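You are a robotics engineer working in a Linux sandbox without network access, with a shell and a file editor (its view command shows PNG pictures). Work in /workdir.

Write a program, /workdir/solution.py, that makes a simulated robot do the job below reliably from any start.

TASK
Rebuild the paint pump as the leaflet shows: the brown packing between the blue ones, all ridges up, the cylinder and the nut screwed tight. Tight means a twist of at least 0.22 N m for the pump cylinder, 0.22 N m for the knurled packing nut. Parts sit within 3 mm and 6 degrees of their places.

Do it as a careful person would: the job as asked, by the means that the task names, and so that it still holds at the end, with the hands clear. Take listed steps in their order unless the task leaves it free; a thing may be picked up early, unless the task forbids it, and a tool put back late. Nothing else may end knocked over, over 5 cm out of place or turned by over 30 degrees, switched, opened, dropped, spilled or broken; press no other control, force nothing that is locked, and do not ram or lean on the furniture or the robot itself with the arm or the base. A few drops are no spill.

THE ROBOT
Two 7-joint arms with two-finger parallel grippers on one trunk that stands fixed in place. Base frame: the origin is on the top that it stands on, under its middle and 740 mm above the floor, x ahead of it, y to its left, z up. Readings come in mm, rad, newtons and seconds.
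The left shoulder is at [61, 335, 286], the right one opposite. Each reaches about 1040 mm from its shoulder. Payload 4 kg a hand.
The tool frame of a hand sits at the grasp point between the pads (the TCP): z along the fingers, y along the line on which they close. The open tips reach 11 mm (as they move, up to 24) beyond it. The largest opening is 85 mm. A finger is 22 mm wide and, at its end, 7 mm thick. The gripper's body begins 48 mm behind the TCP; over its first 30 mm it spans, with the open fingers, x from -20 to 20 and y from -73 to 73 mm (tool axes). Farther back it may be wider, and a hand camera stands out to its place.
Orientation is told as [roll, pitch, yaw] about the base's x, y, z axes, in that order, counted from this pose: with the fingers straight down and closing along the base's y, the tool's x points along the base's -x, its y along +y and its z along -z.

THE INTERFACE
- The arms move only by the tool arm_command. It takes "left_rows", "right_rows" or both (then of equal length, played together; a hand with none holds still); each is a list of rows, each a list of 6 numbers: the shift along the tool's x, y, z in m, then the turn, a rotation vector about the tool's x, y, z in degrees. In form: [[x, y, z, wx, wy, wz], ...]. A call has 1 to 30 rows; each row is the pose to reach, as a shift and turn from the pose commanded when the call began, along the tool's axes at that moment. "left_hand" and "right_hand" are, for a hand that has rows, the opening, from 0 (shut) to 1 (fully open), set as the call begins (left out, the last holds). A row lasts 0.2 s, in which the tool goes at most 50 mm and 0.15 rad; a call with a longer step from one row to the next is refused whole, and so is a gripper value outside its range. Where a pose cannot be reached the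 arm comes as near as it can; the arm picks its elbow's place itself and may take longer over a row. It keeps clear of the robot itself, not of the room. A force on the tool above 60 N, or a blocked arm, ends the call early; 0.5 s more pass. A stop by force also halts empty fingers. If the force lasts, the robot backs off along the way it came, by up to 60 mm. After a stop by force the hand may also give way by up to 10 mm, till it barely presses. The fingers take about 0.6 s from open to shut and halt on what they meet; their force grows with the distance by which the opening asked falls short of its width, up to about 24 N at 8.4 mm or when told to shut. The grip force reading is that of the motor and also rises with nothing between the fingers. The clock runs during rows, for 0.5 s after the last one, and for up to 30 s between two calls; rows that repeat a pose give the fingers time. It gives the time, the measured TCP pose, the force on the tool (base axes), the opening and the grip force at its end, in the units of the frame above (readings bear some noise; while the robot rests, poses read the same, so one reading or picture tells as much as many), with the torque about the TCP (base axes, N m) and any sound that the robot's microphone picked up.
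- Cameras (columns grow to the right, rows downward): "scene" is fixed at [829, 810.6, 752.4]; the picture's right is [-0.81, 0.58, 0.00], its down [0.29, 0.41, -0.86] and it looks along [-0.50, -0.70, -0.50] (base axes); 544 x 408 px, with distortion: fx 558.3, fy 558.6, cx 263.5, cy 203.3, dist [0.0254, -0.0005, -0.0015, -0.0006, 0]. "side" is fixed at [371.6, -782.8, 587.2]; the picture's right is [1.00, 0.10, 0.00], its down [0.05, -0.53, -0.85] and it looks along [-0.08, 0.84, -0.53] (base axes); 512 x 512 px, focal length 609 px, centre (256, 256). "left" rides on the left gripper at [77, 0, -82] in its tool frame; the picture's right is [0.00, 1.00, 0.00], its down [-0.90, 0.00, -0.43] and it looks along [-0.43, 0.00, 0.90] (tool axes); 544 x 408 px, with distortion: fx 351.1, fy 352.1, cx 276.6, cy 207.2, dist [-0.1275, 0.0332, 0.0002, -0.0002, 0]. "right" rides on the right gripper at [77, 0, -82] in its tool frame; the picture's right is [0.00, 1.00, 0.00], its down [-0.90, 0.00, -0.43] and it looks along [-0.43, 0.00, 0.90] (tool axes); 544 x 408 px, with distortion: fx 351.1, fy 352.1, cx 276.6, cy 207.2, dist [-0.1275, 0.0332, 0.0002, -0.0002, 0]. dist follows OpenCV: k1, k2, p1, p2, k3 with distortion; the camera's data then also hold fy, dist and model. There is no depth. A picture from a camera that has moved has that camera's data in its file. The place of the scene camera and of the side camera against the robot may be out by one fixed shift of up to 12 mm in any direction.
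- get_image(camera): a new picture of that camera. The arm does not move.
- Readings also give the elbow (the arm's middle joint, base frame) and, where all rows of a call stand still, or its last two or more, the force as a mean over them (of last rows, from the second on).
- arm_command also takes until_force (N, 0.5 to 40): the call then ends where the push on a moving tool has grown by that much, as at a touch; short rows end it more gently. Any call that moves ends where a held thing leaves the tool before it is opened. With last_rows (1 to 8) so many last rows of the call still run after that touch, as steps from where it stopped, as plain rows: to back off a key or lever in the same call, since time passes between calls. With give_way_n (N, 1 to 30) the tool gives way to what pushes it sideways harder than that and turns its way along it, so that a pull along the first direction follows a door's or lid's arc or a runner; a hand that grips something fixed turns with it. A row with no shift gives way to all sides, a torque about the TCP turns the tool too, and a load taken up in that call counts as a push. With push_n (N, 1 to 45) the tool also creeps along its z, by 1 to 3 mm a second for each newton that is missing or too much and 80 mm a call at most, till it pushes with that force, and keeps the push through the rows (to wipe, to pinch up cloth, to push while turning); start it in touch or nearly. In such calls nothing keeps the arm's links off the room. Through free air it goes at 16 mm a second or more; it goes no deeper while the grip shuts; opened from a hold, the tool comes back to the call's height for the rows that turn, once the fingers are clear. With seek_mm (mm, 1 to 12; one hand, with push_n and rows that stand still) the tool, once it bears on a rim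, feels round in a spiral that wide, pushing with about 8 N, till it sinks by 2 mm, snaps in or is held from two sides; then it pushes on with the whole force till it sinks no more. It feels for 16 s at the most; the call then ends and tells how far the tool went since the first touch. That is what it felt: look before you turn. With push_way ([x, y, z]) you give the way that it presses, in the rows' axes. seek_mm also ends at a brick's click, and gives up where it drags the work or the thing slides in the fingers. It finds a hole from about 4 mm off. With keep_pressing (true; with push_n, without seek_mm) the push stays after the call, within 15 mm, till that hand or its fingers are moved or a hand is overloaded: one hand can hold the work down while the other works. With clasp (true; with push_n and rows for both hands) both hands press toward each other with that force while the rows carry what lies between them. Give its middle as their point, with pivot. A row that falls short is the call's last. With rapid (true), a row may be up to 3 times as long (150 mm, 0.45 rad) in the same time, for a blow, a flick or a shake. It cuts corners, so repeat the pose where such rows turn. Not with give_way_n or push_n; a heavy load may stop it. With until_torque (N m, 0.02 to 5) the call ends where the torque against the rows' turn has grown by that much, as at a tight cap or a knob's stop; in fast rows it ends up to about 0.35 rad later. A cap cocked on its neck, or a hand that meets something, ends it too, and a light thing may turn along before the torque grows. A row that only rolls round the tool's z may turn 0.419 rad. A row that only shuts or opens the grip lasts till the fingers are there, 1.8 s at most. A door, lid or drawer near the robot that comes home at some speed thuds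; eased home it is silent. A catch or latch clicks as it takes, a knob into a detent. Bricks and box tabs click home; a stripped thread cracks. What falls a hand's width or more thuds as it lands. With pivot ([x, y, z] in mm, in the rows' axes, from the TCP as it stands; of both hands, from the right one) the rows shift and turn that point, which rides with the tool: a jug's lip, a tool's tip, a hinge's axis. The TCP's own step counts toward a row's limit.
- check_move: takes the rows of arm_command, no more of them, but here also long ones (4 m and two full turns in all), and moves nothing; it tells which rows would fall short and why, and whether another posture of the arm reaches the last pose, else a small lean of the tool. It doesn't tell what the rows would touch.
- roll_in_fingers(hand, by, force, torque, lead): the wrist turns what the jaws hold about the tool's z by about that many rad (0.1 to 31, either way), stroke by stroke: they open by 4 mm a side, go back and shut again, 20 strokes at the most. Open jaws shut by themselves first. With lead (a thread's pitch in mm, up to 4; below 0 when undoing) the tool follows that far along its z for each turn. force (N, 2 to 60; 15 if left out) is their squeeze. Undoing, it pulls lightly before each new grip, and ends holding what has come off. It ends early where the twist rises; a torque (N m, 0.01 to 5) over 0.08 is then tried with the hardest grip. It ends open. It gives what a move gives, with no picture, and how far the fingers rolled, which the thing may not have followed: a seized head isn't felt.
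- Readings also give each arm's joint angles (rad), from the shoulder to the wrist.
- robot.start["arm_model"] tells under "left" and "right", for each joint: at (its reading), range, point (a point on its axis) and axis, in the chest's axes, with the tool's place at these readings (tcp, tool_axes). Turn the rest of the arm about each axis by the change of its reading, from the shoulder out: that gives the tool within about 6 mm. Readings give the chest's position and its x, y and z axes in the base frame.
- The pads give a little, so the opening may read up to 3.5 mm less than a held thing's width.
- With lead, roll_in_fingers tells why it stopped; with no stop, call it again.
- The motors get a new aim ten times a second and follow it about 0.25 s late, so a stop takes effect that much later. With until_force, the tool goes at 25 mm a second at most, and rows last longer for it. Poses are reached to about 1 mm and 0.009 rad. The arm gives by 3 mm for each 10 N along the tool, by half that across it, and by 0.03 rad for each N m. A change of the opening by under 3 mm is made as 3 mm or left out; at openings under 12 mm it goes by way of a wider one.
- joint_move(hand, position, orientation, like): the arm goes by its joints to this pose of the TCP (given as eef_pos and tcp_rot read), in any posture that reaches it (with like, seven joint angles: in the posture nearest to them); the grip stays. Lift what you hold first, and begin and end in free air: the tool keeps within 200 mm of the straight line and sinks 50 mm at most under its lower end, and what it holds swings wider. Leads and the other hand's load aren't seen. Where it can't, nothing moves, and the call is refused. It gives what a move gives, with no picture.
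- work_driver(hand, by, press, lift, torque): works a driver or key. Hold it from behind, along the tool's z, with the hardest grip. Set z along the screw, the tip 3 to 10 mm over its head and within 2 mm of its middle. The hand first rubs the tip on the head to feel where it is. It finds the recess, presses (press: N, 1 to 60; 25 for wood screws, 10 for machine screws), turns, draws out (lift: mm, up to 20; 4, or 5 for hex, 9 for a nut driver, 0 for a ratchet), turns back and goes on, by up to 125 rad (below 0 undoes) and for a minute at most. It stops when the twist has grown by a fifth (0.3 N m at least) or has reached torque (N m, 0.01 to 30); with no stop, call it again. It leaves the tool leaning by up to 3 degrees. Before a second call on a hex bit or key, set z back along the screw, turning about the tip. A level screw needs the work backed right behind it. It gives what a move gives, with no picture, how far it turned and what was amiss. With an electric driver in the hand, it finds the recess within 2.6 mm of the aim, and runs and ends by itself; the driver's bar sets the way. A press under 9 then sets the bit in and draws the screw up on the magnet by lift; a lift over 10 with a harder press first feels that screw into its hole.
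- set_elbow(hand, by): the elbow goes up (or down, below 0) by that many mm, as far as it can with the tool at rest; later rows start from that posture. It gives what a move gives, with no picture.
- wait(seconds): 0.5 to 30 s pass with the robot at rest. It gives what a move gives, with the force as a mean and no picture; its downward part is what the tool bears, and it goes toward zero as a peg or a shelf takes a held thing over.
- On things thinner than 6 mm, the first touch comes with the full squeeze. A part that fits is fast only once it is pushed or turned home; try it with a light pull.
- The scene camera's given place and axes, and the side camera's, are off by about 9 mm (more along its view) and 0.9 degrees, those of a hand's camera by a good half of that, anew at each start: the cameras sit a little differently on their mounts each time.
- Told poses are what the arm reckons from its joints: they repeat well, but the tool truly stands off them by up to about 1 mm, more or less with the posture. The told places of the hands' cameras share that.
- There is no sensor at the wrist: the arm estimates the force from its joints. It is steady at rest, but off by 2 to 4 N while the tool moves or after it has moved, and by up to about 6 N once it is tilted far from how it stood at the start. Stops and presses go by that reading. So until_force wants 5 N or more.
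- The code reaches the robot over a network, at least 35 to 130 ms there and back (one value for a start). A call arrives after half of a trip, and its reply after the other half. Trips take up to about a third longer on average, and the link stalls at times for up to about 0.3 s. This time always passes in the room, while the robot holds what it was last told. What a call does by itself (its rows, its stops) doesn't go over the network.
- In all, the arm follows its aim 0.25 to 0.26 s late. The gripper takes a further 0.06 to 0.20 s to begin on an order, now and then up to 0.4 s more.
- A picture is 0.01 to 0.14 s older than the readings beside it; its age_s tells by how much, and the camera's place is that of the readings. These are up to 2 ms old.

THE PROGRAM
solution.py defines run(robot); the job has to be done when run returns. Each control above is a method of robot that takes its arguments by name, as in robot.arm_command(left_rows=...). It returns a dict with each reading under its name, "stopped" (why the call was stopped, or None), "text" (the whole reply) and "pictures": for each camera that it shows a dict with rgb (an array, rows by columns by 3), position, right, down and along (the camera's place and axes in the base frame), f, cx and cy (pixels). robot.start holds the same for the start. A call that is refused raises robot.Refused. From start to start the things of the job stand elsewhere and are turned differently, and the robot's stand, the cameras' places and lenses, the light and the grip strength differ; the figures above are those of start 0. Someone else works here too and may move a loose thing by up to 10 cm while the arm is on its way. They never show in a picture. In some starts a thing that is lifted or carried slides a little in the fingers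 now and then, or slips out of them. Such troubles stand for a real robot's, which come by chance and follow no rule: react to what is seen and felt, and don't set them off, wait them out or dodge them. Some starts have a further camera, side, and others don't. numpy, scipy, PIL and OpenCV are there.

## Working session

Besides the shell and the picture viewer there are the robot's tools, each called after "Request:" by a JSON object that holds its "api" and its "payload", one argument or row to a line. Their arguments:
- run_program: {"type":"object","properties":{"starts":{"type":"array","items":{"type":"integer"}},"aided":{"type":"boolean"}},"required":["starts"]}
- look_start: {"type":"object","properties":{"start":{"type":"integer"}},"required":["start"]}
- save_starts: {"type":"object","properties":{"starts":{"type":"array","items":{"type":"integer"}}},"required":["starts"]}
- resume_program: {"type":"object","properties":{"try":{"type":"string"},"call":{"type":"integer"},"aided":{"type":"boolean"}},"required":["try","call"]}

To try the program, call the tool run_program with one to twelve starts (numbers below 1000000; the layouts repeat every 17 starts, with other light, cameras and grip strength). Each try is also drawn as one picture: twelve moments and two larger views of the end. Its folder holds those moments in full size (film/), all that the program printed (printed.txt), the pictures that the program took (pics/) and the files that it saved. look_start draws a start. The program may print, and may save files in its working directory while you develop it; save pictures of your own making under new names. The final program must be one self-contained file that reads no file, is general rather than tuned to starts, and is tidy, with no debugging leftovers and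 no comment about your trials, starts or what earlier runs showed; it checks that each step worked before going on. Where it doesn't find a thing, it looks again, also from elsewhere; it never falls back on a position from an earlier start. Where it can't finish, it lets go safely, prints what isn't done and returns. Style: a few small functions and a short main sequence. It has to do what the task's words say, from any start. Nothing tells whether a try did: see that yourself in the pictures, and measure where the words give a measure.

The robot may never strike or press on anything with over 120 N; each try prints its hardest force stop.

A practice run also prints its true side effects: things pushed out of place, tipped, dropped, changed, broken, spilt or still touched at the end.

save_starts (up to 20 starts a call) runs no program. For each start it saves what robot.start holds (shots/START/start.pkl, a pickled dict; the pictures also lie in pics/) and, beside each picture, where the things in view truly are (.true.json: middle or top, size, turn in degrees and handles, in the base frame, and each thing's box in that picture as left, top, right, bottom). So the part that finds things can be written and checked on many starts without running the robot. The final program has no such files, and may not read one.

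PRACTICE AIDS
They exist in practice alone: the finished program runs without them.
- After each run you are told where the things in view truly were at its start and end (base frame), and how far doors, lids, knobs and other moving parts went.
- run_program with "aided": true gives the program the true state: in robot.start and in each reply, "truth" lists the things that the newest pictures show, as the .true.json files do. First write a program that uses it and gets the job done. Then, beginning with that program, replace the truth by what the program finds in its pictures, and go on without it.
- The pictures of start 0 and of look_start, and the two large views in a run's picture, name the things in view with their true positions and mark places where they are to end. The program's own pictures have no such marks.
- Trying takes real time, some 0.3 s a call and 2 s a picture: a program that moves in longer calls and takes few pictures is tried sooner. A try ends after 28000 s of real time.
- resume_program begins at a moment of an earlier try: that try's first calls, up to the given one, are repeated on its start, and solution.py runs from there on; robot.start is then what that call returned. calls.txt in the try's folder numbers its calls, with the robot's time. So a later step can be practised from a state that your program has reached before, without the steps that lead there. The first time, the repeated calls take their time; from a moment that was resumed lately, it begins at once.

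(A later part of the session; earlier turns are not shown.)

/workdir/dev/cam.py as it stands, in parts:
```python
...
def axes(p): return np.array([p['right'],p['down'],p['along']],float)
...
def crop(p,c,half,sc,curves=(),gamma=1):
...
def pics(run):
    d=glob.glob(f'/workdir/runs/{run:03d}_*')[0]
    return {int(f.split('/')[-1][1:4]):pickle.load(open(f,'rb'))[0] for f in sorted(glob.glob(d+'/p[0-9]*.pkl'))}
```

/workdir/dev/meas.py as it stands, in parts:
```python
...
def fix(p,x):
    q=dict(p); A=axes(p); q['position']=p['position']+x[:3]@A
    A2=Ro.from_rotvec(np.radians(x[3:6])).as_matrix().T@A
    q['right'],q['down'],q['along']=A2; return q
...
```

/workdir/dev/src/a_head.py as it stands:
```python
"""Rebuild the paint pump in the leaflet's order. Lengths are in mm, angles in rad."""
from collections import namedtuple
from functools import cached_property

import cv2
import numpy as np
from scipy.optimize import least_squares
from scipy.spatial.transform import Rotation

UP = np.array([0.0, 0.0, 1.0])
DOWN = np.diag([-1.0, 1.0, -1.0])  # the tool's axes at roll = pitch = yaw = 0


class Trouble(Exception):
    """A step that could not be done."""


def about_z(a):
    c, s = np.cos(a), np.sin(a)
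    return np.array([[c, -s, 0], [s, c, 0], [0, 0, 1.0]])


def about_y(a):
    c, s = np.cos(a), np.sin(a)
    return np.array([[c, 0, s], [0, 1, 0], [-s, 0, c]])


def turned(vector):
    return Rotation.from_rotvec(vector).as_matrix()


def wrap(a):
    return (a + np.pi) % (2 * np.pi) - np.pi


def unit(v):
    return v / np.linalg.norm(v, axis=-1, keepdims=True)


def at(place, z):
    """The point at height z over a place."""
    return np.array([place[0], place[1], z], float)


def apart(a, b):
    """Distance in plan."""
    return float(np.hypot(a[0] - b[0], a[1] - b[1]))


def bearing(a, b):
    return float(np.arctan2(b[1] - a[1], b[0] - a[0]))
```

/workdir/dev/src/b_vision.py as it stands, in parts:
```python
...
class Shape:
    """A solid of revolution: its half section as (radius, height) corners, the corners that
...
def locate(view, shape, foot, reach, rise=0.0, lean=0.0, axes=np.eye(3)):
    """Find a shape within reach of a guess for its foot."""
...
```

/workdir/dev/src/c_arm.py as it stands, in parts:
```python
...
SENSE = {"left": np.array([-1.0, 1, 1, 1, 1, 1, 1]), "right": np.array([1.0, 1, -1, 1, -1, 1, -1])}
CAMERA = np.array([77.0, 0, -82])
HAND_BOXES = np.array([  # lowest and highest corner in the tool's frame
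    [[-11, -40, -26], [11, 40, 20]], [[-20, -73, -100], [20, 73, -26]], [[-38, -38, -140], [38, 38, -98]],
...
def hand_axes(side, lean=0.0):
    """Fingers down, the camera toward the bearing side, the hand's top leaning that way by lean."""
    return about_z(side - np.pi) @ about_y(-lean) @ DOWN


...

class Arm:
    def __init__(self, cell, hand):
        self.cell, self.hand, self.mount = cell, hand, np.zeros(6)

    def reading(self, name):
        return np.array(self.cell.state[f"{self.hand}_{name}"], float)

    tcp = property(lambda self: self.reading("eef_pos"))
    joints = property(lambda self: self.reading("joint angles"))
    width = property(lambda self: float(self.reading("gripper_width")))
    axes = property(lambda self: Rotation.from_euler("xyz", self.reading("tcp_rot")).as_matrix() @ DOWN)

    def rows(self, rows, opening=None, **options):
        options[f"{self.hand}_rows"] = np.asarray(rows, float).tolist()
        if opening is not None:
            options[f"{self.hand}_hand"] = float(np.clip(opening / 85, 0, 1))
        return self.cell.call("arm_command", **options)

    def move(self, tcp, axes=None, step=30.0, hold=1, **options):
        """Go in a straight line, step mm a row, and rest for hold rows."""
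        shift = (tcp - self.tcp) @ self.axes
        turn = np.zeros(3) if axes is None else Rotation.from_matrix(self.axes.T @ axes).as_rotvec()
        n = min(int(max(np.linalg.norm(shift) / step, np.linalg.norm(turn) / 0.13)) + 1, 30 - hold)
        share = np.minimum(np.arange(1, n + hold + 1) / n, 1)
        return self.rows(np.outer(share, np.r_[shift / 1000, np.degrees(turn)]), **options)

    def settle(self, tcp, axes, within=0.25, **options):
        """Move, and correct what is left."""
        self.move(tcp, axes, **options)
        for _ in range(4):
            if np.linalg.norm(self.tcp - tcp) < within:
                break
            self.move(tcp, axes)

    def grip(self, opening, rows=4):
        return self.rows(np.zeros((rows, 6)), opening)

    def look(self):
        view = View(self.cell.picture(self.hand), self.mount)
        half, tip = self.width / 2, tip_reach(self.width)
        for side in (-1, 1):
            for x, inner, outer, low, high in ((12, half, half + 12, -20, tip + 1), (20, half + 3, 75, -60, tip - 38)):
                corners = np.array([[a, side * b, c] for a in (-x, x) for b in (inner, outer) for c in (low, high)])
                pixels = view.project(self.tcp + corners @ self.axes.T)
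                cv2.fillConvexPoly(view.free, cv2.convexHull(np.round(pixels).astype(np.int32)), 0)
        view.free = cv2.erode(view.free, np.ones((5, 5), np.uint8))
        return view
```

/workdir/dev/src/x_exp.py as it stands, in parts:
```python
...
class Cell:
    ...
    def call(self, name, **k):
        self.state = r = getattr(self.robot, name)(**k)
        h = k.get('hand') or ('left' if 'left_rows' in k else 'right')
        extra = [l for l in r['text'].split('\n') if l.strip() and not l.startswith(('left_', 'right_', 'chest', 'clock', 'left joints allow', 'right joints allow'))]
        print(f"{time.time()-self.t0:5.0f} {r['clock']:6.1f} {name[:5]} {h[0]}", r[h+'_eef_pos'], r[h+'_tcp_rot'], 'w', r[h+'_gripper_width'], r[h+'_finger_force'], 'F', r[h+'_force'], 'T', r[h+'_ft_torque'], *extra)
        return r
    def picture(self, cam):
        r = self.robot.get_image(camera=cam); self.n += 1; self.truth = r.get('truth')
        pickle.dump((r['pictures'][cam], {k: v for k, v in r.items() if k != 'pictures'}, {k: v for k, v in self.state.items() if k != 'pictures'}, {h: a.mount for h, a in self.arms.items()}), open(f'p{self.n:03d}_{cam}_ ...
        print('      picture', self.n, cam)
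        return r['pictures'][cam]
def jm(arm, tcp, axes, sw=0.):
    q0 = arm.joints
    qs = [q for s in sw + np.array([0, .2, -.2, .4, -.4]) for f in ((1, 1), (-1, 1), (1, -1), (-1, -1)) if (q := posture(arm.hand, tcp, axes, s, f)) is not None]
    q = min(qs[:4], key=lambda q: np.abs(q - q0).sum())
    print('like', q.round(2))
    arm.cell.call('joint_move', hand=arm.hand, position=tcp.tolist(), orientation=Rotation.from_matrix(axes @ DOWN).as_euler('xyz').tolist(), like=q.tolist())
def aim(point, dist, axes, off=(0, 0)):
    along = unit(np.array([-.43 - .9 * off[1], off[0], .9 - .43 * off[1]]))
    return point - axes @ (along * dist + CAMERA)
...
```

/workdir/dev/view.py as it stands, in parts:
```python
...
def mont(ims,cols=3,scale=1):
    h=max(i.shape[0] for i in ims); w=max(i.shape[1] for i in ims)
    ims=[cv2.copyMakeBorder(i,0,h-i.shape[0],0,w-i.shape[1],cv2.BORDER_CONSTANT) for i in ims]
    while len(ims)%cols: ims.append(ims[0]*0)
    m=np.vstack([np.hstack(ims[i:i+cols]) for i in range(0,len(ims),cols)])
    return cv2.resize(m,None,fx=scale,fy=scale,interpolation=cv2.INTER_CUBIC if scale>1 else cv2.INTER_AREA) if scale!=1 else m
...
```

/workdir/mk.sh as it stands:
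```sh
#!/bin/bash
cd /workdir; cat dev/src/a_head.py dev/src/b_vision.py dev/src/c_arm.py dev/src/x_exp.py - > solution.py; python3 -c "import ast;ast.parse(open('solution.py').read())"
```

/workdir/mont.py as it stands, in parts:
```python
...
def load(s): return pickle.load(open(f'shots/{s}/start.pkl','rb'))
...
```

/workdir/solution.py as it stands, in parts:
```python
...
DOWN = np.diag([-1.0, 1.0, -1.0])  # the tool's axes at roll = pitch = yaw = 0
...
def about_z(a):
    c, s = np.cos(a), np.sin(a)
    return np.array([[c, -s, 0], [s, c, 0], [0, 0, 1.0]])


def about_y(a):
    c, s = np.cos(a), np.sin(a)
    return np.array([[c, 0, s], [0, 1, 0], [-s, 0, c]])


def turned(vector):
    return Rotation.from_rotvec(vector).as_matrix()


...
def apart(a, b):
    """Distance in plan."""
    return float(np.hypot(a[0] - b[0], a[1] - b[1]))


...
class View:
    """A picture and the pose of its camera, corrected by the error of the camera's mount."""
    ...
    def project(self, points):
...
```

```bash
cd /workdir && grep RES runs/008_start0/printed.txt; python3 - <<'E'
import pickle
p,r,s,m=pickle.load(open('runs/008_start0/p027_left_.pkl','rb'))
print({k:v for k,v in p.items() if k!='rgb'}); print(r); print(s)
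E
```

```text
RES cmd [0. 0. 0.] tcp [ 0.  -0.2 -0.1] cam [ 377.4 -174.5  160.9] rel [ 70.12 -31.02 142.6 ] [ 0.909  0.796 -0.312  1.484  0.281  0.906 -0.909]
RES cmd [0.3 0.  0. ] tcp [ 0.  -0.2 -0.1] cam [ 377.4 -174.5  160.9] rel [ 70.15 -30.96 142.6 ] [ 0.909  0.796 -0.312  1.484  0.281  0.906 -0.909]
RES cmd [0.6 0.  0. ] tcp [ 0.  -0.2  0. ] cam [ 377.4 -174.5  160.9] rel [ 70.13 -30.95 142.6 ] [ 0.909  0.796 -0.312  1.484  0.281  0.906 -0.909]
RES cmd [0.9 0.  0. ] tcp [ 0.5 -0.2 -0.1] cam [ 377.8 -174.6  160.9] rel [ 70.55 -31.02 142.6 ] [ 0.909  0.798 -0.312  1.484  0.281  0.908 -0.908]
RES cmd [1.2 0.  0. ] tcp [ 0.5 -0.2  0.1] cam [ 377.9 -174.5  161. ] rel [ 70.63 -30.98 142.7 ] [ 0.909  0.796 -0.312  1.484  0.281  0.908 -0.908]
RES cmd [0.9 0.  0. ] tcp [ 0.5 -0.2  0. ] cam [ 377.9 -174.5  161. ] rel [ 70.64 -31.01 142.7 ] [ 0.909  0.796 -0.312  1.484  0.281  0.908 -0.908]
RES cmd [0.6 0.  0. ] tcp [ 0.5 -0.2  0. ] cam [ 377.9 -174.5  161. ] rel [ 70.61 -31.   142.7 ] [ 0.909  0.796 -0.312  1.484  0.281  0.908 -0.908]
RES cmd [0.3 0.  0. ] tcp [ 0.5 -0.2  0. ] cam [ 377.9 -174.5  161. ] rel [ 70.61 -31.   142.7 ] [ 0.909  0.796 -0.312  1.484  0.281  0.908 -0.908]
RES cmd [-0.  0.  0.] tcp [-0.3  0.3  0. ] cam [ 377.1 -174.   161. ] rel [ 69.78 -30.45 142.7 ] [ 0.909  0.796 -0.312  1.487  0.281  0.904 -0.909]
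RES cmd [-0.   0.3  0. ] tcp [-0.3  0.3  0. ] cam [ 377.1 -174.   161. ] rel [ 69.79 -30.42 142.7 ] [ 0.909  0.796 -0.312  1.487  0.281  0.904 -0.909]
RES cmd [-0.   0.6  0. ] tcp [-0.3  0.3  0. ] cam [ 377.1 -174.   161. ] rel [ 69.79 -30.43 142.7 ] [ 0.909  0.796 -0.312  1.487  0.281  0.904 -0.909]
RES cmd [-0.   0.9  0. ] tcp [ 0.3  1.4 -0.1] cam [ 377.7 -173.2  161. ] rel [ 70.42 -29.64 142.7 ] [ 0.908  0.794 -0.312  1.489  0.281  0.904 -0.908]
RES cmd [-0.   1.2  0. ] tcp [ 0.3  1.3 -0.1] cam [ 377.7 -173.3  160.9] rel [ 70.42 -29.63 142.6 ] [ 0.908  0.794 -0.312  1.489  0.281  0.904 -0.908]
RES cmd [-0.   0.9  0. ] tcp [ 0.3  1.3 -0.1] cam [ 377.7 -173.3  160.9] rel [ 70.39 -29.63 142.6 ] [ 0.908  0.794 -0.312  1.489  0.281  0.904 -0.908]
RES cmd [-0.   0.6  0. ] tcp [ 0.3  1.3 -0.1] cam [ 377.7 -173.3  160.9] rel [ 70.42 -29.65 142.6 ] [ 0.908  0.794 -0.312  1.489  0.281  0.904 -0.908]
RES cmd [-0.   0.3  0. ] tcp [-0.1  0.7 -0.2] cam [ 377.1 -174.   160.6] rel [ 69.65 -30.4  142.3 ] [ 0.909  0.796 -0.312  1.487  0.281  0.904 -0.909]
RES cmd [-0. -0.  0.] tcp [-0.1  0.7 -0.1] cam [ 377.1 -174.   160.7] rel [ 69.72 -30.44 142.4 ] [ 0.909  0.796 -0.312  1.487  0.281  0.904 -0.909]
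RES cmd [-0.  -0.   0.3] tcp [-0.1  0.7 -0.1] cam [ 377.1 -174.   160.7] rel [ 69.7  -30.46 142.4 ] [ 0.909  0.796 -0.312  1.487  0.281  0.904 -0.909]
RES cmd [-0.  -0.   0.6] tcp [-0.2  0.6  1.1] cam [ 377.  -174.1  162. ] rel [ 69.87 -30.49 143.7 ] [ 0.909  0.794 -0.312  1.485  0.279  0.908 -0.909]
RES cmd [-0.  -0.   0.3] tcp [-0.2  0.6  1. ] cam [ 377.  -174.1  161.9] rel [ 69.82 -30.48 143.6 ] [ 0.909  0.794 -0.312  1.485  0.279  0.908 -0.909]
RES cmd [-0. -0.  0.] tcp [-0.4  0.5 -0.3] cam [ 377.  -173.9  160.7] rel [ 69.8  -30.38 142.4 ] [ 0.909  0.796 -0.312  1.487  0.281  0.904 -0.909]
RES cmd [ 5. -0.  0.] tcp [ 4.9 -0.1  0.1] cam [ 382.1 -174.6  161.2] rel [ 75.14 -30.89 142.9 ] [ 0.902  0.799 -0.312  1.475  0.279  0.911 -0.899]
RES cmd [ 0. -0.  0.] tcp [0.  0.5 0.5] cam [ 377.1 -173.9  161.7] rel [ 70.04 -30.4  143.4 ] [ 0.909  0.794 -0.311  1.485  0.279  0.906 -0.908]
RES cmd [0. 5. 0.] tcp [0.  5.8 0.8] cam [ 377.  -169.1  161.7] rel [ 70.06 -25.38 143.4 ] [ 0.902  0.785 -0.312  1.504  0.279  0.897 -0.906]
RES cmd [0. 0. 0.] tcp [0.1 0.3 0.7] cam [ 377.3 -174.   161.4] rel [ 70.12 -30.51 143.1 ] [ 0.909  0.794 -0.311  1.485  0.279  0.906 -0.908]
RES cmd [ 0.  0. 10.] tcp [ 0.1  0.1 10.7] cam [ 377.3 -174.   171.7] rel [ 70.11 -30.59 153.4 ] [ 0.908  0.78  -0.314  1.477  0.272  0.929 -0.902]
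RES cmd [0. 0. 0.] tcp [-0.7  0.6  0. ] cam [ 376.6 -173.9  160.9] rel [ 69.36 -30.37 142.6 ] [ 0.913  0.794 -0.309  1.487  0.278  0.904 -0.908]
{'position': array([ 376.6, -173.9,  160.9]), 'right': array([-0.386 , -0.9224,  0.001 ]), 'down': array([-0.8322,  0.3488,  0.4311]), 'along': array([-0.3981,  0.1656, -0.9023]), 'f': 351.1, 'cx': 276.6, 'cy': 207.2, 'fy': 352.1, 'dist': array([-0.1275,  0.0332,  0.0002, -0.0002,  0.    ]), 'model': 'radial', 'age_s': 0.038}
{'stopped': None, 'text': 'taken', 'taken': ''}
{'stopped': None, 'text': "clock: 107.3\nleft_eef_pos: [305.1, -143.9, 79.4]\nleft_tcp_rot: [0.0, -0.002, 2.742]\nleft_force: [-0.5, -0.6, 1.4]\nleft_ft_torque: [0.09, 0.16, 0.13]\nleft_gripper_width: 44.9\nleft_finger_force: 0.0\nleft_joint angles: [0.913, 0.794, -0.309, 1.487, 0.278, 0.904, -0.908]\nleft_elbow: [246.9, 96.8, 581.9]\nright_eef_pos: [330.4, -620.3, 329.5]\nright_tcp_rot: [0.0, 0.005, -2.637]\nright_force: [0.5, 0.5, 0.3]\nright_ft_torque: [0.13, 0.37, 0.03]\nright_gripper_width: 85.2\nright_finger_force: 0.0\nright_joint angles: [-1.306, 0.265, -0.628, 1.531, 0.154, 1.395, 1.171]\nright_elbow: [82.0, -435.0, 692.9]\nleft joints allow a turn about the tool's z of: [4.538, -3.142]\nchest position: [-0.2, 0.0, 285.8]\nchest axes: [[1.0, 0.0, 0.0], [0.0, 1.0, 0.0], [0.0, 0.0, 1.0]]", 'clock': 107.3, 'left_eef_pos': [305.1, -143.9, 79.4], 'left_tcp_rot': [0.0, -0.002, 2.742], 'left_force': [-0.5, -0.6, 1.4], 'left_ft_torque': [0.09, 0.16, 0.13], 'left_gripper_width': 44.9, 'left_finger_force': 0.0, 'left_joint angles': [0.913, 0.794, -0.309, 1.487, 0.278, 0.904, -0.908], 'left_elbow': [246.9, 96.8, 581.9], 'right_eef_pos': [330.4, -620.3, 329.5], 'right_tcp_rot': [0.0, 0.005, -2.637], 'right_force': [0.5, 0.5, 0.3], 'right_ft_torque': [0.13, 0.37,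 0.03], 'right_gripper_width': 85.2, 'right_finger_force': 0.0, 'right_joint angles': [-1.306, 0.265, -0.628, 1.531, 0.154, 1.395, 1.171], 'right_elbow': [82.0, -435.0, 692.9], "left joints allow a turn about the tool's z of": [4.538, -3.142], 'chest position': [-0.2, 0.0, 285.8], 'chest axes': [[1.0, 0.0, 0.0], [0.0, 1.0, 0.0], [0.0, 0.0, 1.0]]}
```

```bash
cd /workdir/dev && cat > m4.py <<'E'
from meas import *; from view import mont
V=pics(7); cal=np.load('/tmp/cal7.npy')
def tip_reach(w): return 24.3 - 57.15 + np.sqrt(57.15 ** 2 - (w / 2 - 5.3) ** 2)
ims=[]
for k,w in zip(range(20,27),(85.2,60.4,40.5,28.4,16.3,0,44.9)):
    p=V[k]; A=axes(p); s,c=.4311,.9023
    X=-c*A[1]-s*A[2]; Y=A[0]; Z=-s*A[1]+c*A[2]; R=np.c_[X,Y,Z]
    tcp=np.array([305.8,-144.5,79.4]); print((p['position']-tcp)@R)
    t=tip_reach(w); cur=[]
    for sg in(-1,1):
        cur.append(tcp+np.array([[11,sg*w/2,t-37],[11,sg*w/2,t],[-11,sg*w/2,t],[-11,sg*w/2,t-37]])@R.T)
        cur.append(tcp+np.array([[11,sg*w/2,t],[11,sg*(w/2+7),t],[11,sg*(w/2+7),t-20]])@R.T)
    q=fix(p,cal)
    if k in(20,22,23,24,25,26): ims.append(crop(q,tcp+Z*10,150 if k==20 else 100,2 if k==20 else 3,cur,gamma=.6)[:603,:603])
cv2.imwrite('/tmp/m.png',mont(ims,3))
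E
python3 m4.py
```

```text
[ 77.47   0.21 -81.48]
[ 77.51   0.31 -81.38]
[ 77.47   0.21 -81.38]
[ 77.47   0.21 -81.38]
[ 77.47   0.21 -81.38]
[ 77.47   0.21 -81.38]
[ 77.47   0.21 -81.38]
```

View /tmp/m.png

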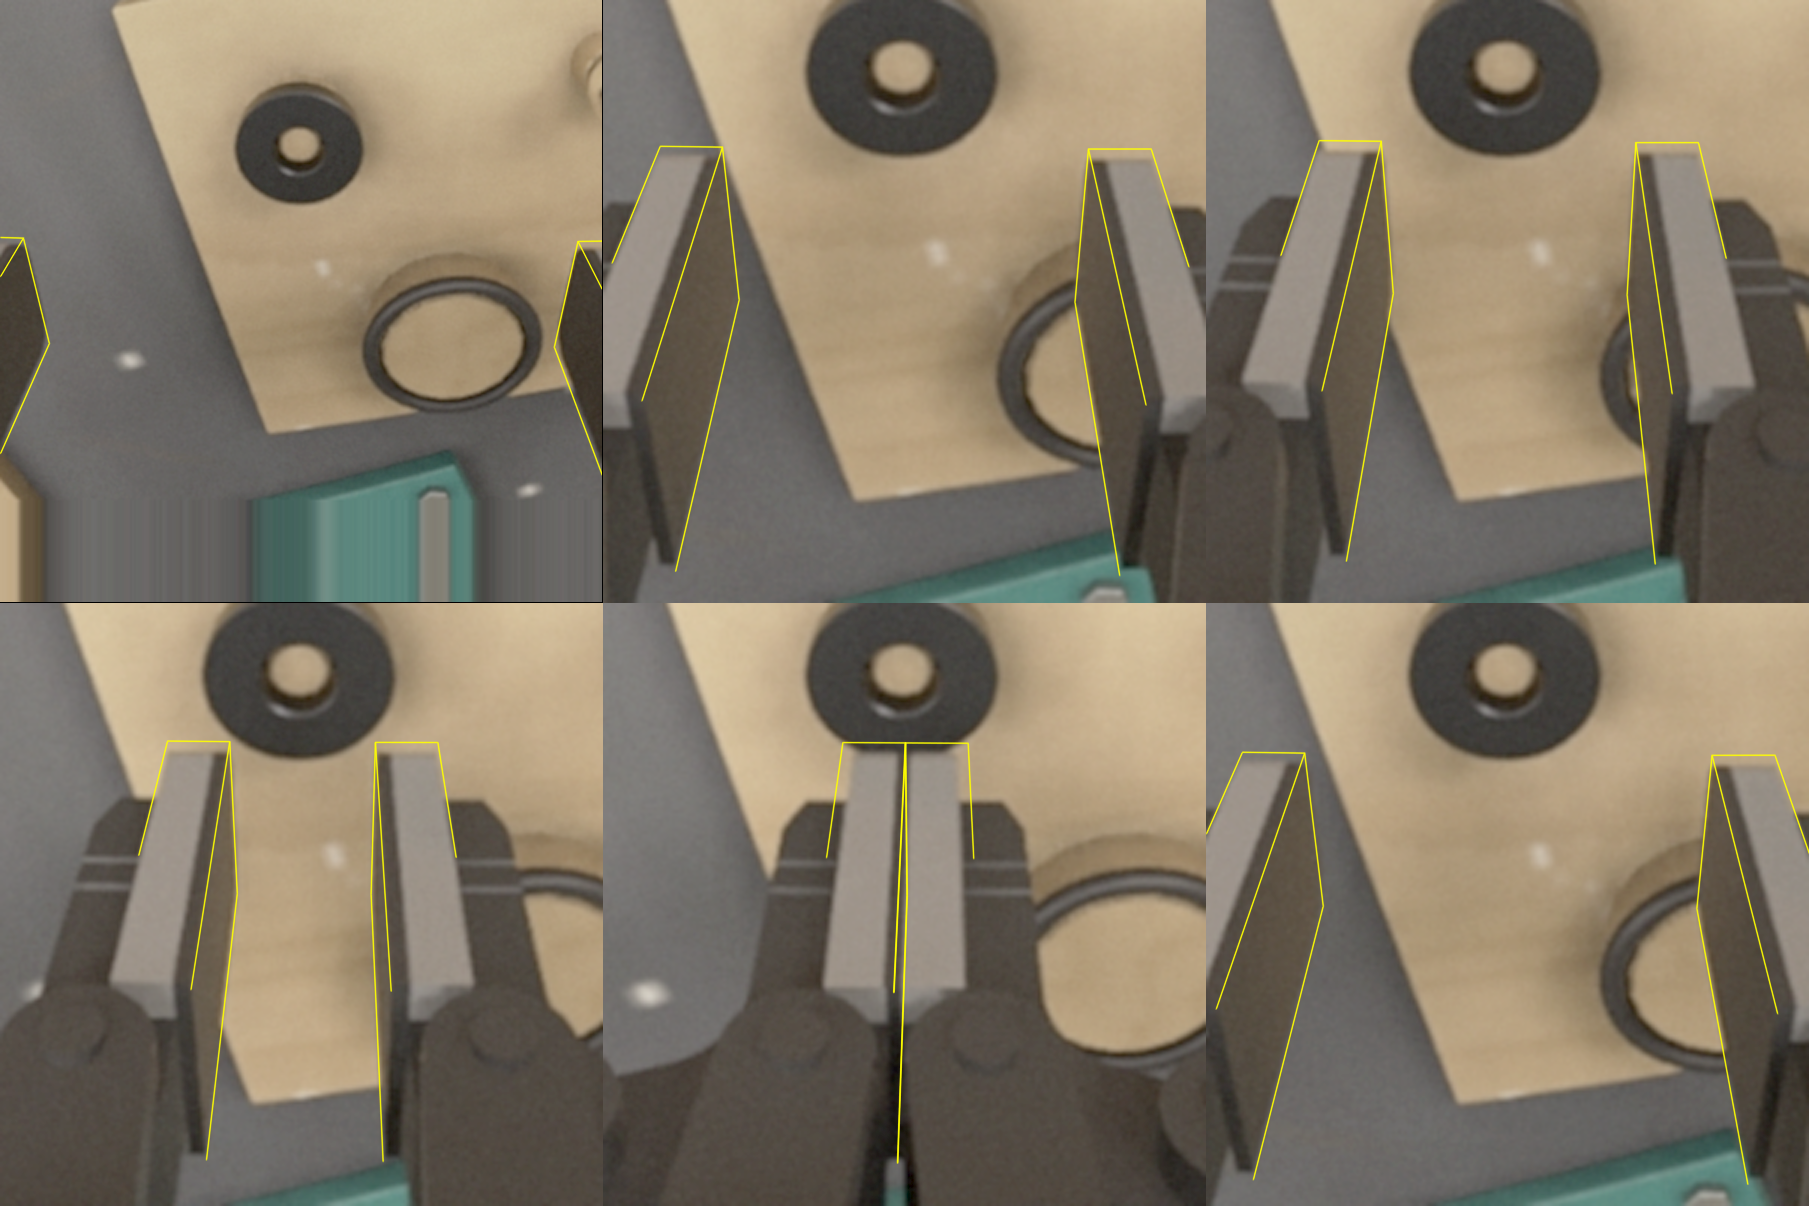

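```bash
cd /workdir && ./mk.sh <<'E'
def run(robot):
    c=Cell(robot); L,R=c.arms['left'],c.arms['right']
    SEAT=Shape([(5,0),(13.85,0),(13.85,6),(5,6)],[1,2])
    L.mount=np.r_[2.91,-1.04,6.44,np.radians([-.1,-.21,-.23])]
    ax=hand_axes(-.4)
    L.move(np.array([275,-165,70.]),ax)
    for w in (16,28,38,48):
        L.grip(w,4)
        L.move(np.array([275,-165,38.]),ax)
        r=L.move(np.array([275,-165,26.]),ax,step=1.,until_force=5)
        c.call('wait',seconds=.5)
        for k in range(3):
            L.rows([[0,0,-.0007,0,0,0]]*3)
        L.move(np.array([275,-165,45.]),ax)
    L.move(np.array([306,-144,80.]),ax,opening=40)
    v=L.look(); fx=locate(v,SEAT,np.array([307.7,-143.9,18.3]),4,rise=1); print(fx)
E
```

```text
(no output)
```

Request:
{"api": "resume_program", "payload": {
  "try": "007_start0",
  "call": 56
}}

```text
start 0: the program ran to its end; ended at 124 s after 35 calls; force stops 0; side effects: none; picture: runs/009_start0/film.png
truly, at the start (base frame, mm): valve seat middle [306.0, -144.0, 22.0], turned 80.0 degrees; valve ball middle [294.0, -213.0, 26.0], turned 80.0 degrees; ball guide middle [282.0, -282.0, 21.0], turned 80.0 degrees; black seal middle [235.0, -157.0, 21.0], turned 80.0 degrees; piston rod middle [217.0, -245.0, 70.0], turned 80.0 degrees; green gland middle [302.0, 171.0, 22.0], turned 87.0 degrees; blue packing middle [224.0, 45.0, 21.0], turned 87.0 degrees; brown packing middle [298.0, 106.0, 21.0], turned 87.0 degrees; blue packing middle [228.0, 110.0, 21.0], turned 87.0 degrees; brass gland middle [232.0, 174.0, 23.0], turned 87.0 degrees; pump cylinder middle [-21.0, -145.0, 52.0], turned 69.0 degrees; knurled packing nut middle [48.0, 109.0, 13.0], turned 65.0 degrees; packing board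 middle [263.0, 108.0, 11.0], turned 87.0 degrees; valve parts board middle [260.0, -207.0, 15.0], turned 80.0 degrees
truly, at the end (base frame, mm): valve seat middle [312.0, -146.0, 24.0], turned 48.0 degrees; valve ball middle [296.0, -214.0, 26.0], turned 79.0 degrees; ball guide middle [283.0, -282.0, 21.0], turned 79.0 degrees; black seal middle [238.0, -157.0, 21.0], turned 79.0 degrees; piston rod middle [219.0, -244.0, 70.0], turned 79.0 degrees; green gland middle [302.0, 171.0, 22.0], turned 87.0 degrees; blue packing middle [224.0, 45.0, 21.0], turned 87.0 degrees; brown packing middle [298.0, 106.0, 21.0], turned 87.0 degrees; blue packing middle [228.0, 110.0, 21.0], turned 87.0 degrees; brass gland middle [232.0, 174.0, 23.0], turned 87.0 degrees; pump cylinder middle [-21.0, -145.0, 52.0], turned 69.0 degrees; knurled packing nut middle [48.0, 109.0, 13.0], turned 65.0 degrees; valve parts board middle [262.0, -207.0, 15.0], turned 79.0 degrees; packing board middle [263.0, 108.0, 11.0], turned 87.0 degrees
0.7] T [0.07, 0.32, 0.15]
   47  102.3 arm_c l [275.0, -165.6, 38.8] [-0.002, -0.001, 2.744] w 37.6 0.0 F [-1.2, 1.2, 0.6] T [-0.06, 0.17, 0.19]
   56  105.3 arm_c l [275.2, -165.5, 31.3] [-0.002, -0.001, 2.742] w 37.6 0.1 F [0.6, 0.8, 1.7] T [-0.02, 0.17, 0.27] stopped in row 12 (left hand): the force on the tool changed by as much as was asked; the commanded pose now lies on the row's line, as far along as the tool got
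   61  106.4 wait r [330.4, -620.3, 329.5] [0.0, 0.005, -2.637] w 85.2 0.1 F [0.7, 0.4, 0.3] T [0.14, 0.41, 0.03]
   64  107.5 arm_c l [275.1, -165.5, 32.5] [0.0, 0.0, 2.742] w 37.6 0.1 F [0.5, -1.1, 0.8] T [0.18, 0.12, 0.13]
   65  108.8 arm_c l [275.1, -165.5, 32.4] [0.0, 0.0, 2.742] w 37.6 0.1 F [0.3, -1.3, 0.9] T [0.22, 0.09, 0.13]
   67  109.9 arm_c l [275.2, -165.4, 33.3] [0.0, 0.0, 2.742] w 37.6 0.1 F [0.1, 0.6, -0.1] T [0.03, 0.13, 0.03]
   69  110.9 arm_c l [275.0, -164.9, 45.1] [0.0, 0.0, 2.744] w 37.6 0.0 F [-1.1, 1.7, -0.8] T [-0.17, -0.02, 0.13]
   74  112.7 arm_c l [274.8, -164.9, 45.0] [0.0, -0.001, 2.744] w 48.5 0.1 F [-1.2, 2.2, -0.6] T [-0.17, 0.08, 0.26]
   77  113.7 arm_c l [274.7, -165.3, 38.4] [-0.002, -0.002, 2.737] w 48.8 0.0 F [0.5, 0.0, 0.9] T [0.09, 0.28, 0.24]
   87  117.0 arm_c l [274.9, -164.9, 29.8] [0.0, 0.003, 2.742] w 48.8 0.3 F [0.6, 2.0, 1.1] T [-0.05, 0.11, 0.25] stopped in row 13 (left hand): the force on the tool changed by as much as was asked; the commanded pose now lies on the row's line, as far along as the tool got
   92  118.0 wait r [330.4, -620.3, 329.5] [0.0, 0.005, -2.637] w 85.2 0.0 F [0.5, 0.3, 0.3] T [0.14, 0.38, 0.03]
   95  119.2 arm_c l [275.3, -164.9, 30.5] [0.0, 0.005, 2.742] w 48.8 0.1 F [1.1, 0.8, -0.6] T [0.03, 0.24, 0.11]
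   97  120.4 arm_c l [275.3, -164.9, 30.5] [0.0, 0.003, 2.742] w 48.8 0.1 F [1.0, 0.7, -0.7] T [0.05, 0.23, 0.11]
   99  121.6 arm_c l [275.0, -164.9, 31.8] [0.0, 0.005, 2.742] w 48.8 0.0 F [-0.6, 0.5, -1.0] T [-0.02, 0.09, 0.12]
  101  122.6 arm_c l [275.6, -165.7, 45.7] [0.0, -0.001, 2.742] w 48.8 0.1 F [0.3, 0.9, 0.1] T [0.07, 0.25, 0.17]
  103  123.8 arm_c l [305.9, -143.9, 79.8] [0.002, -0.001, 2.742] w 39.6 0.0 F [-0.1, 1.2, -0.1] T [-0.16, 0.11, 0.17]
      picture 1 left
Fix(foot=array([ 312.30208733, -144.8437737 ,   18.93003298]), axes=array([[ 1.00000000e+00,  1.17256948e-18,  2.04703823e-09],
       [ 1.17256948e-18,  1.00000000e+00, -1.14562539e-09],
       [-2.04703823e-09,  1.14562539e-09,  1.00000000e+00]]), score=np.float64(0.7804374098777771))
```

```bash
cd /workdir && cat runs/009_start0/printed.txt | cut -c1-260
```

```text
    1   78.0 arm_c l [274.2, -164.6, 70.2] [0.0, -0.002, 2.742] w 44.9 0.0 F [-1.7, 0.8, 0.7] T [-0.08, 0.08, 0.14]
    3   79.7 arm_c l [274.3, -164.5, 70.2] [0.0, -0.002, 2.733] w 15.6 0.0 F [-0.2, 0.9, -0.2] T [0.03, 0.13, 0.1]
    6   80.9 arm_c l [276.2, -164.5, 38.0] [0.0, -0.002, 2.744] w 15.6 0.2 F [0.2, 1.4, 0.0] T [-0.11, 0.14, 0.32]
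   11   83.4 arm_c l [275.2, -164.9, 32.7] [0.0, -0.002, 2.742] w 15.6 0.1 F [0.8, 1.3, 0.9] T [0.13, 0.39, 0.35] stopped in row 9 (left hand): the force on the tool changed by as much as was asked; the commanded pose now lies on the row's line, as far along a
   14   84.5 wait r [330.4, -620.3, 329.5] [0.0, 0.005, -2.637] w 85.2 0.0 F [0.5, 0.4, 0.3] T [0.12, 0.37, 0.03]
   17   85.7 arm_c l [275.2, -165.0, 33.8] [0.0, -0.002, 2.742] w 15.6 0.0 F [0.4, 1.1, 1.0] T [0.0, 0.26, 0.36]
   19   86.8 arm_c l [275.2, -164.9, 33.7] [0.0, -0.002, 2.742] w 15.6 0.0 F [0.5, 0.8, 1.1] T [0.05, 0.24, 0.34]
   20   88.0 arm_c l [275.2, -165.1, 34.9] [0.0, -0.002, 2.742] w 15.6 0.1 F [-0.5, 1.5, 0.1] T [-0.02, 0.04, 0.24]
   21   89.0 arm_c l [275.0, -165.5, 45.1] [0.0, -0.002, 2.742] w 15.6 0.0 F [0.6, -0.1, -0.2] T [0.17, 0.17, 0.15]
   22   90.6 arm_c l [275.0, -165.5, 45.0] [0.0, -0.002, 2.744] w 27.5 0.2 F [0.4, -0.1, -0.2] T [0.16, 0.16, 0.15]
   23   91.6 arm_c l [274.5, -164.3, 37.8] [0.002, 0.005, 2.742] w 27.5 0.0 F [0.4, 1.1, 0.1] T [-0.17, 0.3, 0.18]
   29   94.0 arm_c l [275.2, -165.2, 32.4] [-0.002, 0.0, 2.742] w 27.5 0.0 F [0.0, 1.2, 0.9] T [-0.13, 0.17, 0.1] stopped in row 9 (left hand): the force on the tool changed by as much as was asked; the commanded pose now lies on the row's line, as far along a
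   33   95.2 wait r [330.4, -620.3, 329.5] [0.0, 0.005, -2.637] w 85.2 0.0 F [0.6, 0.5, 0.3] T [0.13, 0.4, 0.02]
   37   96.3 arm_c l [275.6, -165.3, 33.4] [0.0, 0.0, 2.742] w 27.5 0.2 F [-0.6, -0.9, 0.4] T [0.16, 0.05, 0.16]
   39   97.6 arm_c l [275.5, -165.2, 33.2] [-0.002, 0.0, 2.742] w 27.5 0.1 F [-0.5, -0.8, 0.2] T [0.12, 0.05, 0.17]
   41   98.8 arm_c l [275.2, -165.1, 34.2] [0.0, 0.0, 2.742] w 27.5 0.0 F [-0.2, 1.2, 0.2] T [-0.03, 0.11, 0.22]
   42   99.7 arm_c l [274.4, -164.6, 44.9] [0.0, -0.001, 2.742] w 27.5 0.1 F [0.3, 1.1, -0.5] T [0.05, 0.38, 0.17]
   45  101.3 arm_c l [274.5, -164.6, 44.9] [-0.002, 0.0, 2.742] w 37.6 0.1 F [0.0, 0.9, -0.7] T [0.07, 0.32, 0.15]
   47  102.3 arm_c l [275.0, -165.6, 38.8] [-0.002, -0.001, 2.744] w 37.6 0.0 F [-1.2, 1.2, 0.6] T [-0.06, 0.17, 0.19]
   56  105.3 arm_c l [275.2, -165.5, 31.3] [-0.002, -0.001, 2.742] w 37.6 0.1 F [0.6, 0.8, 1.7] T [-0.02, 0.17, 0.27] stopped in row 12 (left hand): the force on the tool changed by as much as was asked; the commanded pose now lies on the row's line, as far al
   61  106.4 wait r [330.4, -620.3, 329.5] [0.0, 0.005, -2.637] w 85.2 0.1 F [0.7, 0.4, 0.3] T [0.14, 0.41, 0.03]
   64  107.5 arm_c l [275.1, -165.5, 32.5] [0.0, 0.0, 2.742] w 37.6 0.1 F [0.5, -1.1, 0.8] T [0.18, 0.12, 0.13]
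   65  108.8 arm_c l [275.1, -165.5, 32.4] [0.0, 0.0, 2.742] w 37.6 0.1 F [0.3, -1.3, 0.9] T [0.22, 0.09, 0.13]
   67  109.9 arm_c l [275.2, -165.4, 33.3] [0.0, 0.0, 2.742] w 37.6 0.1 F [0.1, 0.6, -0.1] T [0.03, 0.13, 0.03]
   69  110.9 arm_c l [275.0, -164.9, 45.1] [0.0, 0.0, 2.744] w 37.6 0.0 F [-1.1, 1.7, -0.8] T [-0.17, -0.02, 0.13]
   74  112.7 arm_c l [274.8, -164.9, 45.0] [0.0, -0.001, 2.744] w 48.5 0.1 F [-1.2, 2.2, -0.6] T [-0.17, 0.08, 0.26]
   77  113.7 arm_c l [274.7, -165.3, 38.4] [-0.002, -0.002, 2.737] w 48.8 0.0 F [0.5, 0.0, 0.9] T [0.09, 0.28, 0.24]
   87  117.0 arm_c l [274.9, -164.9, 29.8] [0.0, 0.003, 2.742] w 48.8 0.3 F [0.6, 2.0, 1.1] T [-0.05, 0.11, 0.25] stopped in row 13 (left hand): the force on the tool changed by as much as was asked; the commanded pose now lies on the row's line, as far along 
   92  118.0 wait r [330.4, -620.3, 329.5] [0.0, 0.005, -2.637] w 85.2 0.0 F [0.5, 0.3, 0.3] T [0.14, 0.38, 0.03]
   95  119.2 arm_c l [275.3, -164.9, 30.5] [0.0, 0.005, 2.742] w 48.8 0.1 F [1.1, 0.8, -0.6] T [0.03, 0.24, 0.11]
   97  120.4 arm_c l [275.3, -164.9, 30.5] [0.0, 0.003, 2.742] w 48.8 0.1 F [1.0, 0.7, -0.7] T [0.05, 0.23, 0.11]
   99  121.6 arm_c l [275.0, -164.9, 31.8] [0.0, 0.005, 2.742] w 48.8 0.0 F [-0.6, 0.5, -1.0] T [-0.02, 0.09, 0.12]
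  101  122.6 arm_c l [275.6, -165.7, 45.7] [0.0, -0.001, 2.742] w 48.8 0.1 F [0.3, 0.9, 0.1] T [0.07, 0.25, 0.17]
  103  123.8 arm_c l [305.9, -143.9, 79.8] [0.002, -0.001, 2.742] w 39.6 0.0 F [-0.1, 1.2, -0.1] T [-0.16, 0.11, 0.17]
      picture 1 left
Fix(foot=array([ 312.30208733, -144.8437737 ,   18.93003298]), axes=array([[ 1.00000000e+00,  1.17256948e-18,  2.04703823e-09],
       [ 1.17256948e-18,  1.00000000e+00, -1.14562539e-09],
       [-2.04703823e-09,  1.14562539e-09,  1.00000000e+00]]), score=np.float64(0.7804374098777771))
```

```bash
cd /workdir && python3 - <<'E'
import re
s=open('dev/src/c_arm.py').read()
a=s.index('class Arm:')
s=s[:a].replace('24.3 - 57.15','24.1 - 57.15')+'''class Arm:
    def __init__(self, cell, hand):
        self.cell, self.hand, self.mount = cell, hand, np.zeros(6)
        self.aim = self.tcp, self.axes  # the pose last commanded

    def reading(self, name):
        return np.array(self.cell.state[f"{self.hand}_{name}"], float)

    tcp = property(lambda self: self.reading("eef_pos"))
    joints = property(lambda self: self.reading("joint angles"))
    width = property(lambda self: float(self.reading("gripper_width")))
    axes = property(lambda self: Rotation.from_euler("xyz", self.reading("tcp_rot")).as_matrix() @ DOWN)

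    def through(self, poses, opening=None, **options):
        """Play poses, one to a row; tells whether the call ran to its end."""
        tcp, axes = self.aim
        options[f"{self.hand}_rows"] = [
            [*(p - tcp) @ axes / 1000, *Rotation.from_matrix(axes.T @ a).as_rotvec(degrees=True)] for p, a in poses]
        if opening is not None:
            options[f"{self.hand}_hand"] = float(np.clip(opening / 85, 0, 1))
        stopped = self.cell.call("arm_command", **options)["stopped"]
        there = not stopped and np.linalg.norm(self.tcp - poses[-1][0]) < 2.5
        self.aim = poses[-1] if there else (self.tcp, self.axes)
        return not stopped

    def move(self, tcp, axes=None, step=30.0, hold=1, **options):
        """Go in a straight line, step mm a row, and rest for hold rows."""
        here, now = self.aim
        turn = np.zeros(3) if axes is None else Rotation.from_matrix(axes @ now.T).as_rotvec()
        n = min(int(max(np.linalg.norm(tcp - here) / step, np.linalg.norm(turn) / 0.13)) + 1, 30 - hold)
        shares = np.minimum(np.arange(1, n + hold + 1) / n, 1)
        return self.through([(here + s * (tcp - here), turned(s * turn) @ now) for s in shares], **options)

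    def settle(self, tcp, axes=None, within=0.35, **options):
        """Move, and correct what is left in plan."""
        self.move(tcp, axes, **options)
        for _ in range(5):
            if apart(self.tcp, tcp) < within:
                break
            self.move(self.aim[0] + 0.7 * (tcp - self.tcp))

    def grip(self, opening, rows=3):
        self.through([self.aim] * rows, opening)

    def look(self):
        view = View(self.cell.picture(self.hand), self.mount)
        position, axes = view.told
        view.tool_axes = axes @ CAMERA_AXES.T
        view.tcp = position - view.tool_axes @ CAMERA
        half, tip = self.width / 2, tip_reach(self.width)
        for side in (-1, 1):
            for x, inner, outer, low, high in ((11, half, half + 7, tip - 38, tip), (7, half + 5, half + 18, tip - 38, tip - 8),
                                               (20, half + 1, 75, -60, tip - 38)):
                corners = np.array([[a, side * b, c] for a in (-x, x) for b in (inner, outer) for c in (low, high)])
                pixels = view.project(view.tcp + corners @ view.tool_axes.T)
                cv2.fillConvexPoly(view.free, cv2.convexHull(np.round(pixels).astype(np.int32)), 0)
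        view.free = cv2.erode(view.free, np.ones((5, 5), np.uint8))
        return view


'''
s=s.replace('CAMERA = np.array([77.0, 0, -82])','CAMERA = np.array([77.0, 0, -82])\nCAMERA_AXES = about_y(-0.4456) @ about_z(np.pi / 2)  # right, down and along, in the tool\'s frame')
open('dev/src/c_arm.py','w').write(s)
s=open('dev/src/x_exp.py').read()
s=s.replace("like=q.tolist())\n","like=q.tolist())\n    arm.aim = tcp, axes\n")
s=s.replace("h = k.get('hand') or ('left' if 'left_rows' in k else 'right')","h = self.h = k.get('hand') or ('left' if 'left_rows' in k else 'right' if 'right_rows' in k else getattr(self,'h','left'))")
open('dev/src/x_exp.py','w').write(s)
E
./mk.sh <<'E'
E
python3 - <<'E'
import sys; sys.path.insert(0,'/workdir')
from solution import *
import glob
print(CAMERA_AXES.round(4))
# camera offset in the tool frame, from the camera's own axes
for f in sorted(glob.glob('/workdir/runs/00[3578]*/p*pkl'))[::2]:
    d=pickle.load(open(f,'rb'))
    if len(d)<3: continue
    p,s=d[0],d[2]; h=f.split('_')[-2]
    if h not in('left','right'): continue
    v=View(p); A=v.told[1]@CAMERA_AXES.T
    B=Rotation.from_euler("xyz", s[h+"_tcp_rot"]).as_matrix() @ DOWN
    print(f[14:],((v.told[0]-s[h+'_eef_pos'])@A).round(2),(Rotation.from_matrix(B.T@A).as_rotvec()*1000).round(1))
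E
```

```text
[[ 0.     -0.9024 -0.431 ]
 [ 1.      0.      0.    ]
 [ 0.     -0.431   0.9024]]
003_start4/p001_right_.pkl [ 77.47  -0.12 -80.44] [-2.4  1.6 -1.8]
003_start4/p003_right_.pkl [ 77.34   0.31 -80.96] [-1.5 -0.2 -1.9]
003_start4/p005_right_.pkl [ 7.782e+01 -1.000e-02 -8.047e+01] [ 0.1  0.8 -0.7]
003_start4/p007_right_.pkl [ 77.92  -0.1  -80.47] [-0.4  0.8 -1. ]
003_start4/p009_right_.pkl [ 7.786e+01 -4.000e-02 -8.043e+01] [-2.4  0.3 -1.7]
005_start4/p001_right_H.pkl [ 76.46   0.99 -80.66] [ 0.6  1.3 -0.6]
005_start4/p003_right_H.pkl [ 76.15   0.7  -79.66] [ 0.  -0.6 -2.1]
005_start4/p005_right_P.pkl [ 76.55   1.16 -80.2 ] [ 0.6 -2.9 -2.1]
005_start4/p007_right_N.pkl [ 77.02   1.1  -80.75] [ 0.1 -0.7 -1.8]
005_start4/p009_left_C.pkl [ 77.67  -0.37 -81.35] [-1.7  2.1 -1. ]
005_start4/p011_left_V.pkl [ 77.58  -0.32 -81.33] [-1.7  2.2 -1.2]
005_start4/p013_left_V.pkl [ 77.5   -0.3  -81.36] [-1.8  2.9 -1.8]
005_start4/p015_left_V.pkl [ 78.37  -0.2  -81.76] [ 0.   2.2 -6.3]
007_start0/p001_left_.pkl [ 7.759e+01  5.000e-02 -8.176e+01] [-0.1  1.8 -2.2]
007_start0/p003_left_.pkl [ 77.2    0.89 -81.59] [-1.3  2.3 -2.7]
007_start0/p005_left_.pkl [ 77.37  -0.23 -81.4 ] [ 0.6  1.3 -3.1]
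007_start0/p007_left_.pkl [ 77.44   0.15 -81.31] [ 0.1  2.6 -2.1]
007_start0/p009_left_.pkl [ 77.33   0.7  -81.58] [-2.9  1.4 -2.1]
007_start0/p011_left_.pkl [ 77.24   0.6  -81.47] [-2.   1.5 -2. ]
007_start0/p013_left_.pkl [ 77.36   0.65 -81.67] [-1.2  0.5 -2. ]
007_start0/p015_left_.pkl [ 77.16   0.88 -81.64] [-0.8  1.4 -2.2]
007_start0/p017_left_.pkl [ 77.57   0.32 -81.76] [-1.2  1.3 -3.7]
007_start0/p019_left_.pkl [ 77.36   0.9  -81.83] [-0.   1.5 -1.8]
007_start0/p021_left_.pkl [ 77.5    0.31 -81.29] [-1.1  2.1 -3.5]
007_start0/p023_left_.pkl [ 77.46   0.21 -81.39] [-1.1  2.1 -3.5]
007_start0/p025_left_.pkl [ 77.46   0.21 -81.39] [-1.1  2.1 -3.5]
008_start0/p001_left_.pkl [ 7.755e+01 -3.000e-02 -8.160e+01] [-1.2  1.9 -3.5]
008_start0/p003_left_.pkl [ 7.755e+01 -2.000e-02 -8.150e+01] [-1.2  2.  -3.6]
008_start0/p005_left_.pkl [ 7.756e+01 -2.000e-02 -8.149e+01] [-1.3  2.  -3.6]
008_start0/p007_left_.pkl [ 7.755e+01 -2.000e-02 -8.160e+01] [-1.2  2.  -3.6]
008_start0/p009_left_.pkl [ 7.755e+01 -2.000e-02 -8.159e+01] [-1.3  2.1 -3.6]
008_start0/p011_left_.pkl [ 7.755e+01 -2.000e-02 -8.160e+01] [-1.2  2.  -3.6]
008_start0/p013_left_.pkl [ 77.65   0.21 -81.61] [-0.8  1.8 -3.5]
008_start0/p015_left_.pkl [ 77.65   0.21 -81.61] [-0.8  1.9 -3.5]
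008_start0/p017_left_.pkl [ 77.51   0.4  -81.41] [-1.   1.9 -3.5]
008_start0/p019_left_.pkl [ 77.53   0.4  -81.5 ] [-0.9  2.1 -3.6]
008_start0/p021_left_.pkl [ 7.757e+01  2.000e-02 -8.161e+01] [-0.9  1.8 -3.3]
008_start0/p023_left_.pkl [ 77.32   0.17 -81.79] [-1.3  2.1 -3.3]
008_start0/p025_left_.pkl [ 77.37   0.   -81.29] [-0.7  2.  -3.5]
008_start0/p027_left_.pkl [ 77.53   0.15 -81.51] [-1.   1.9 -3.2]
```

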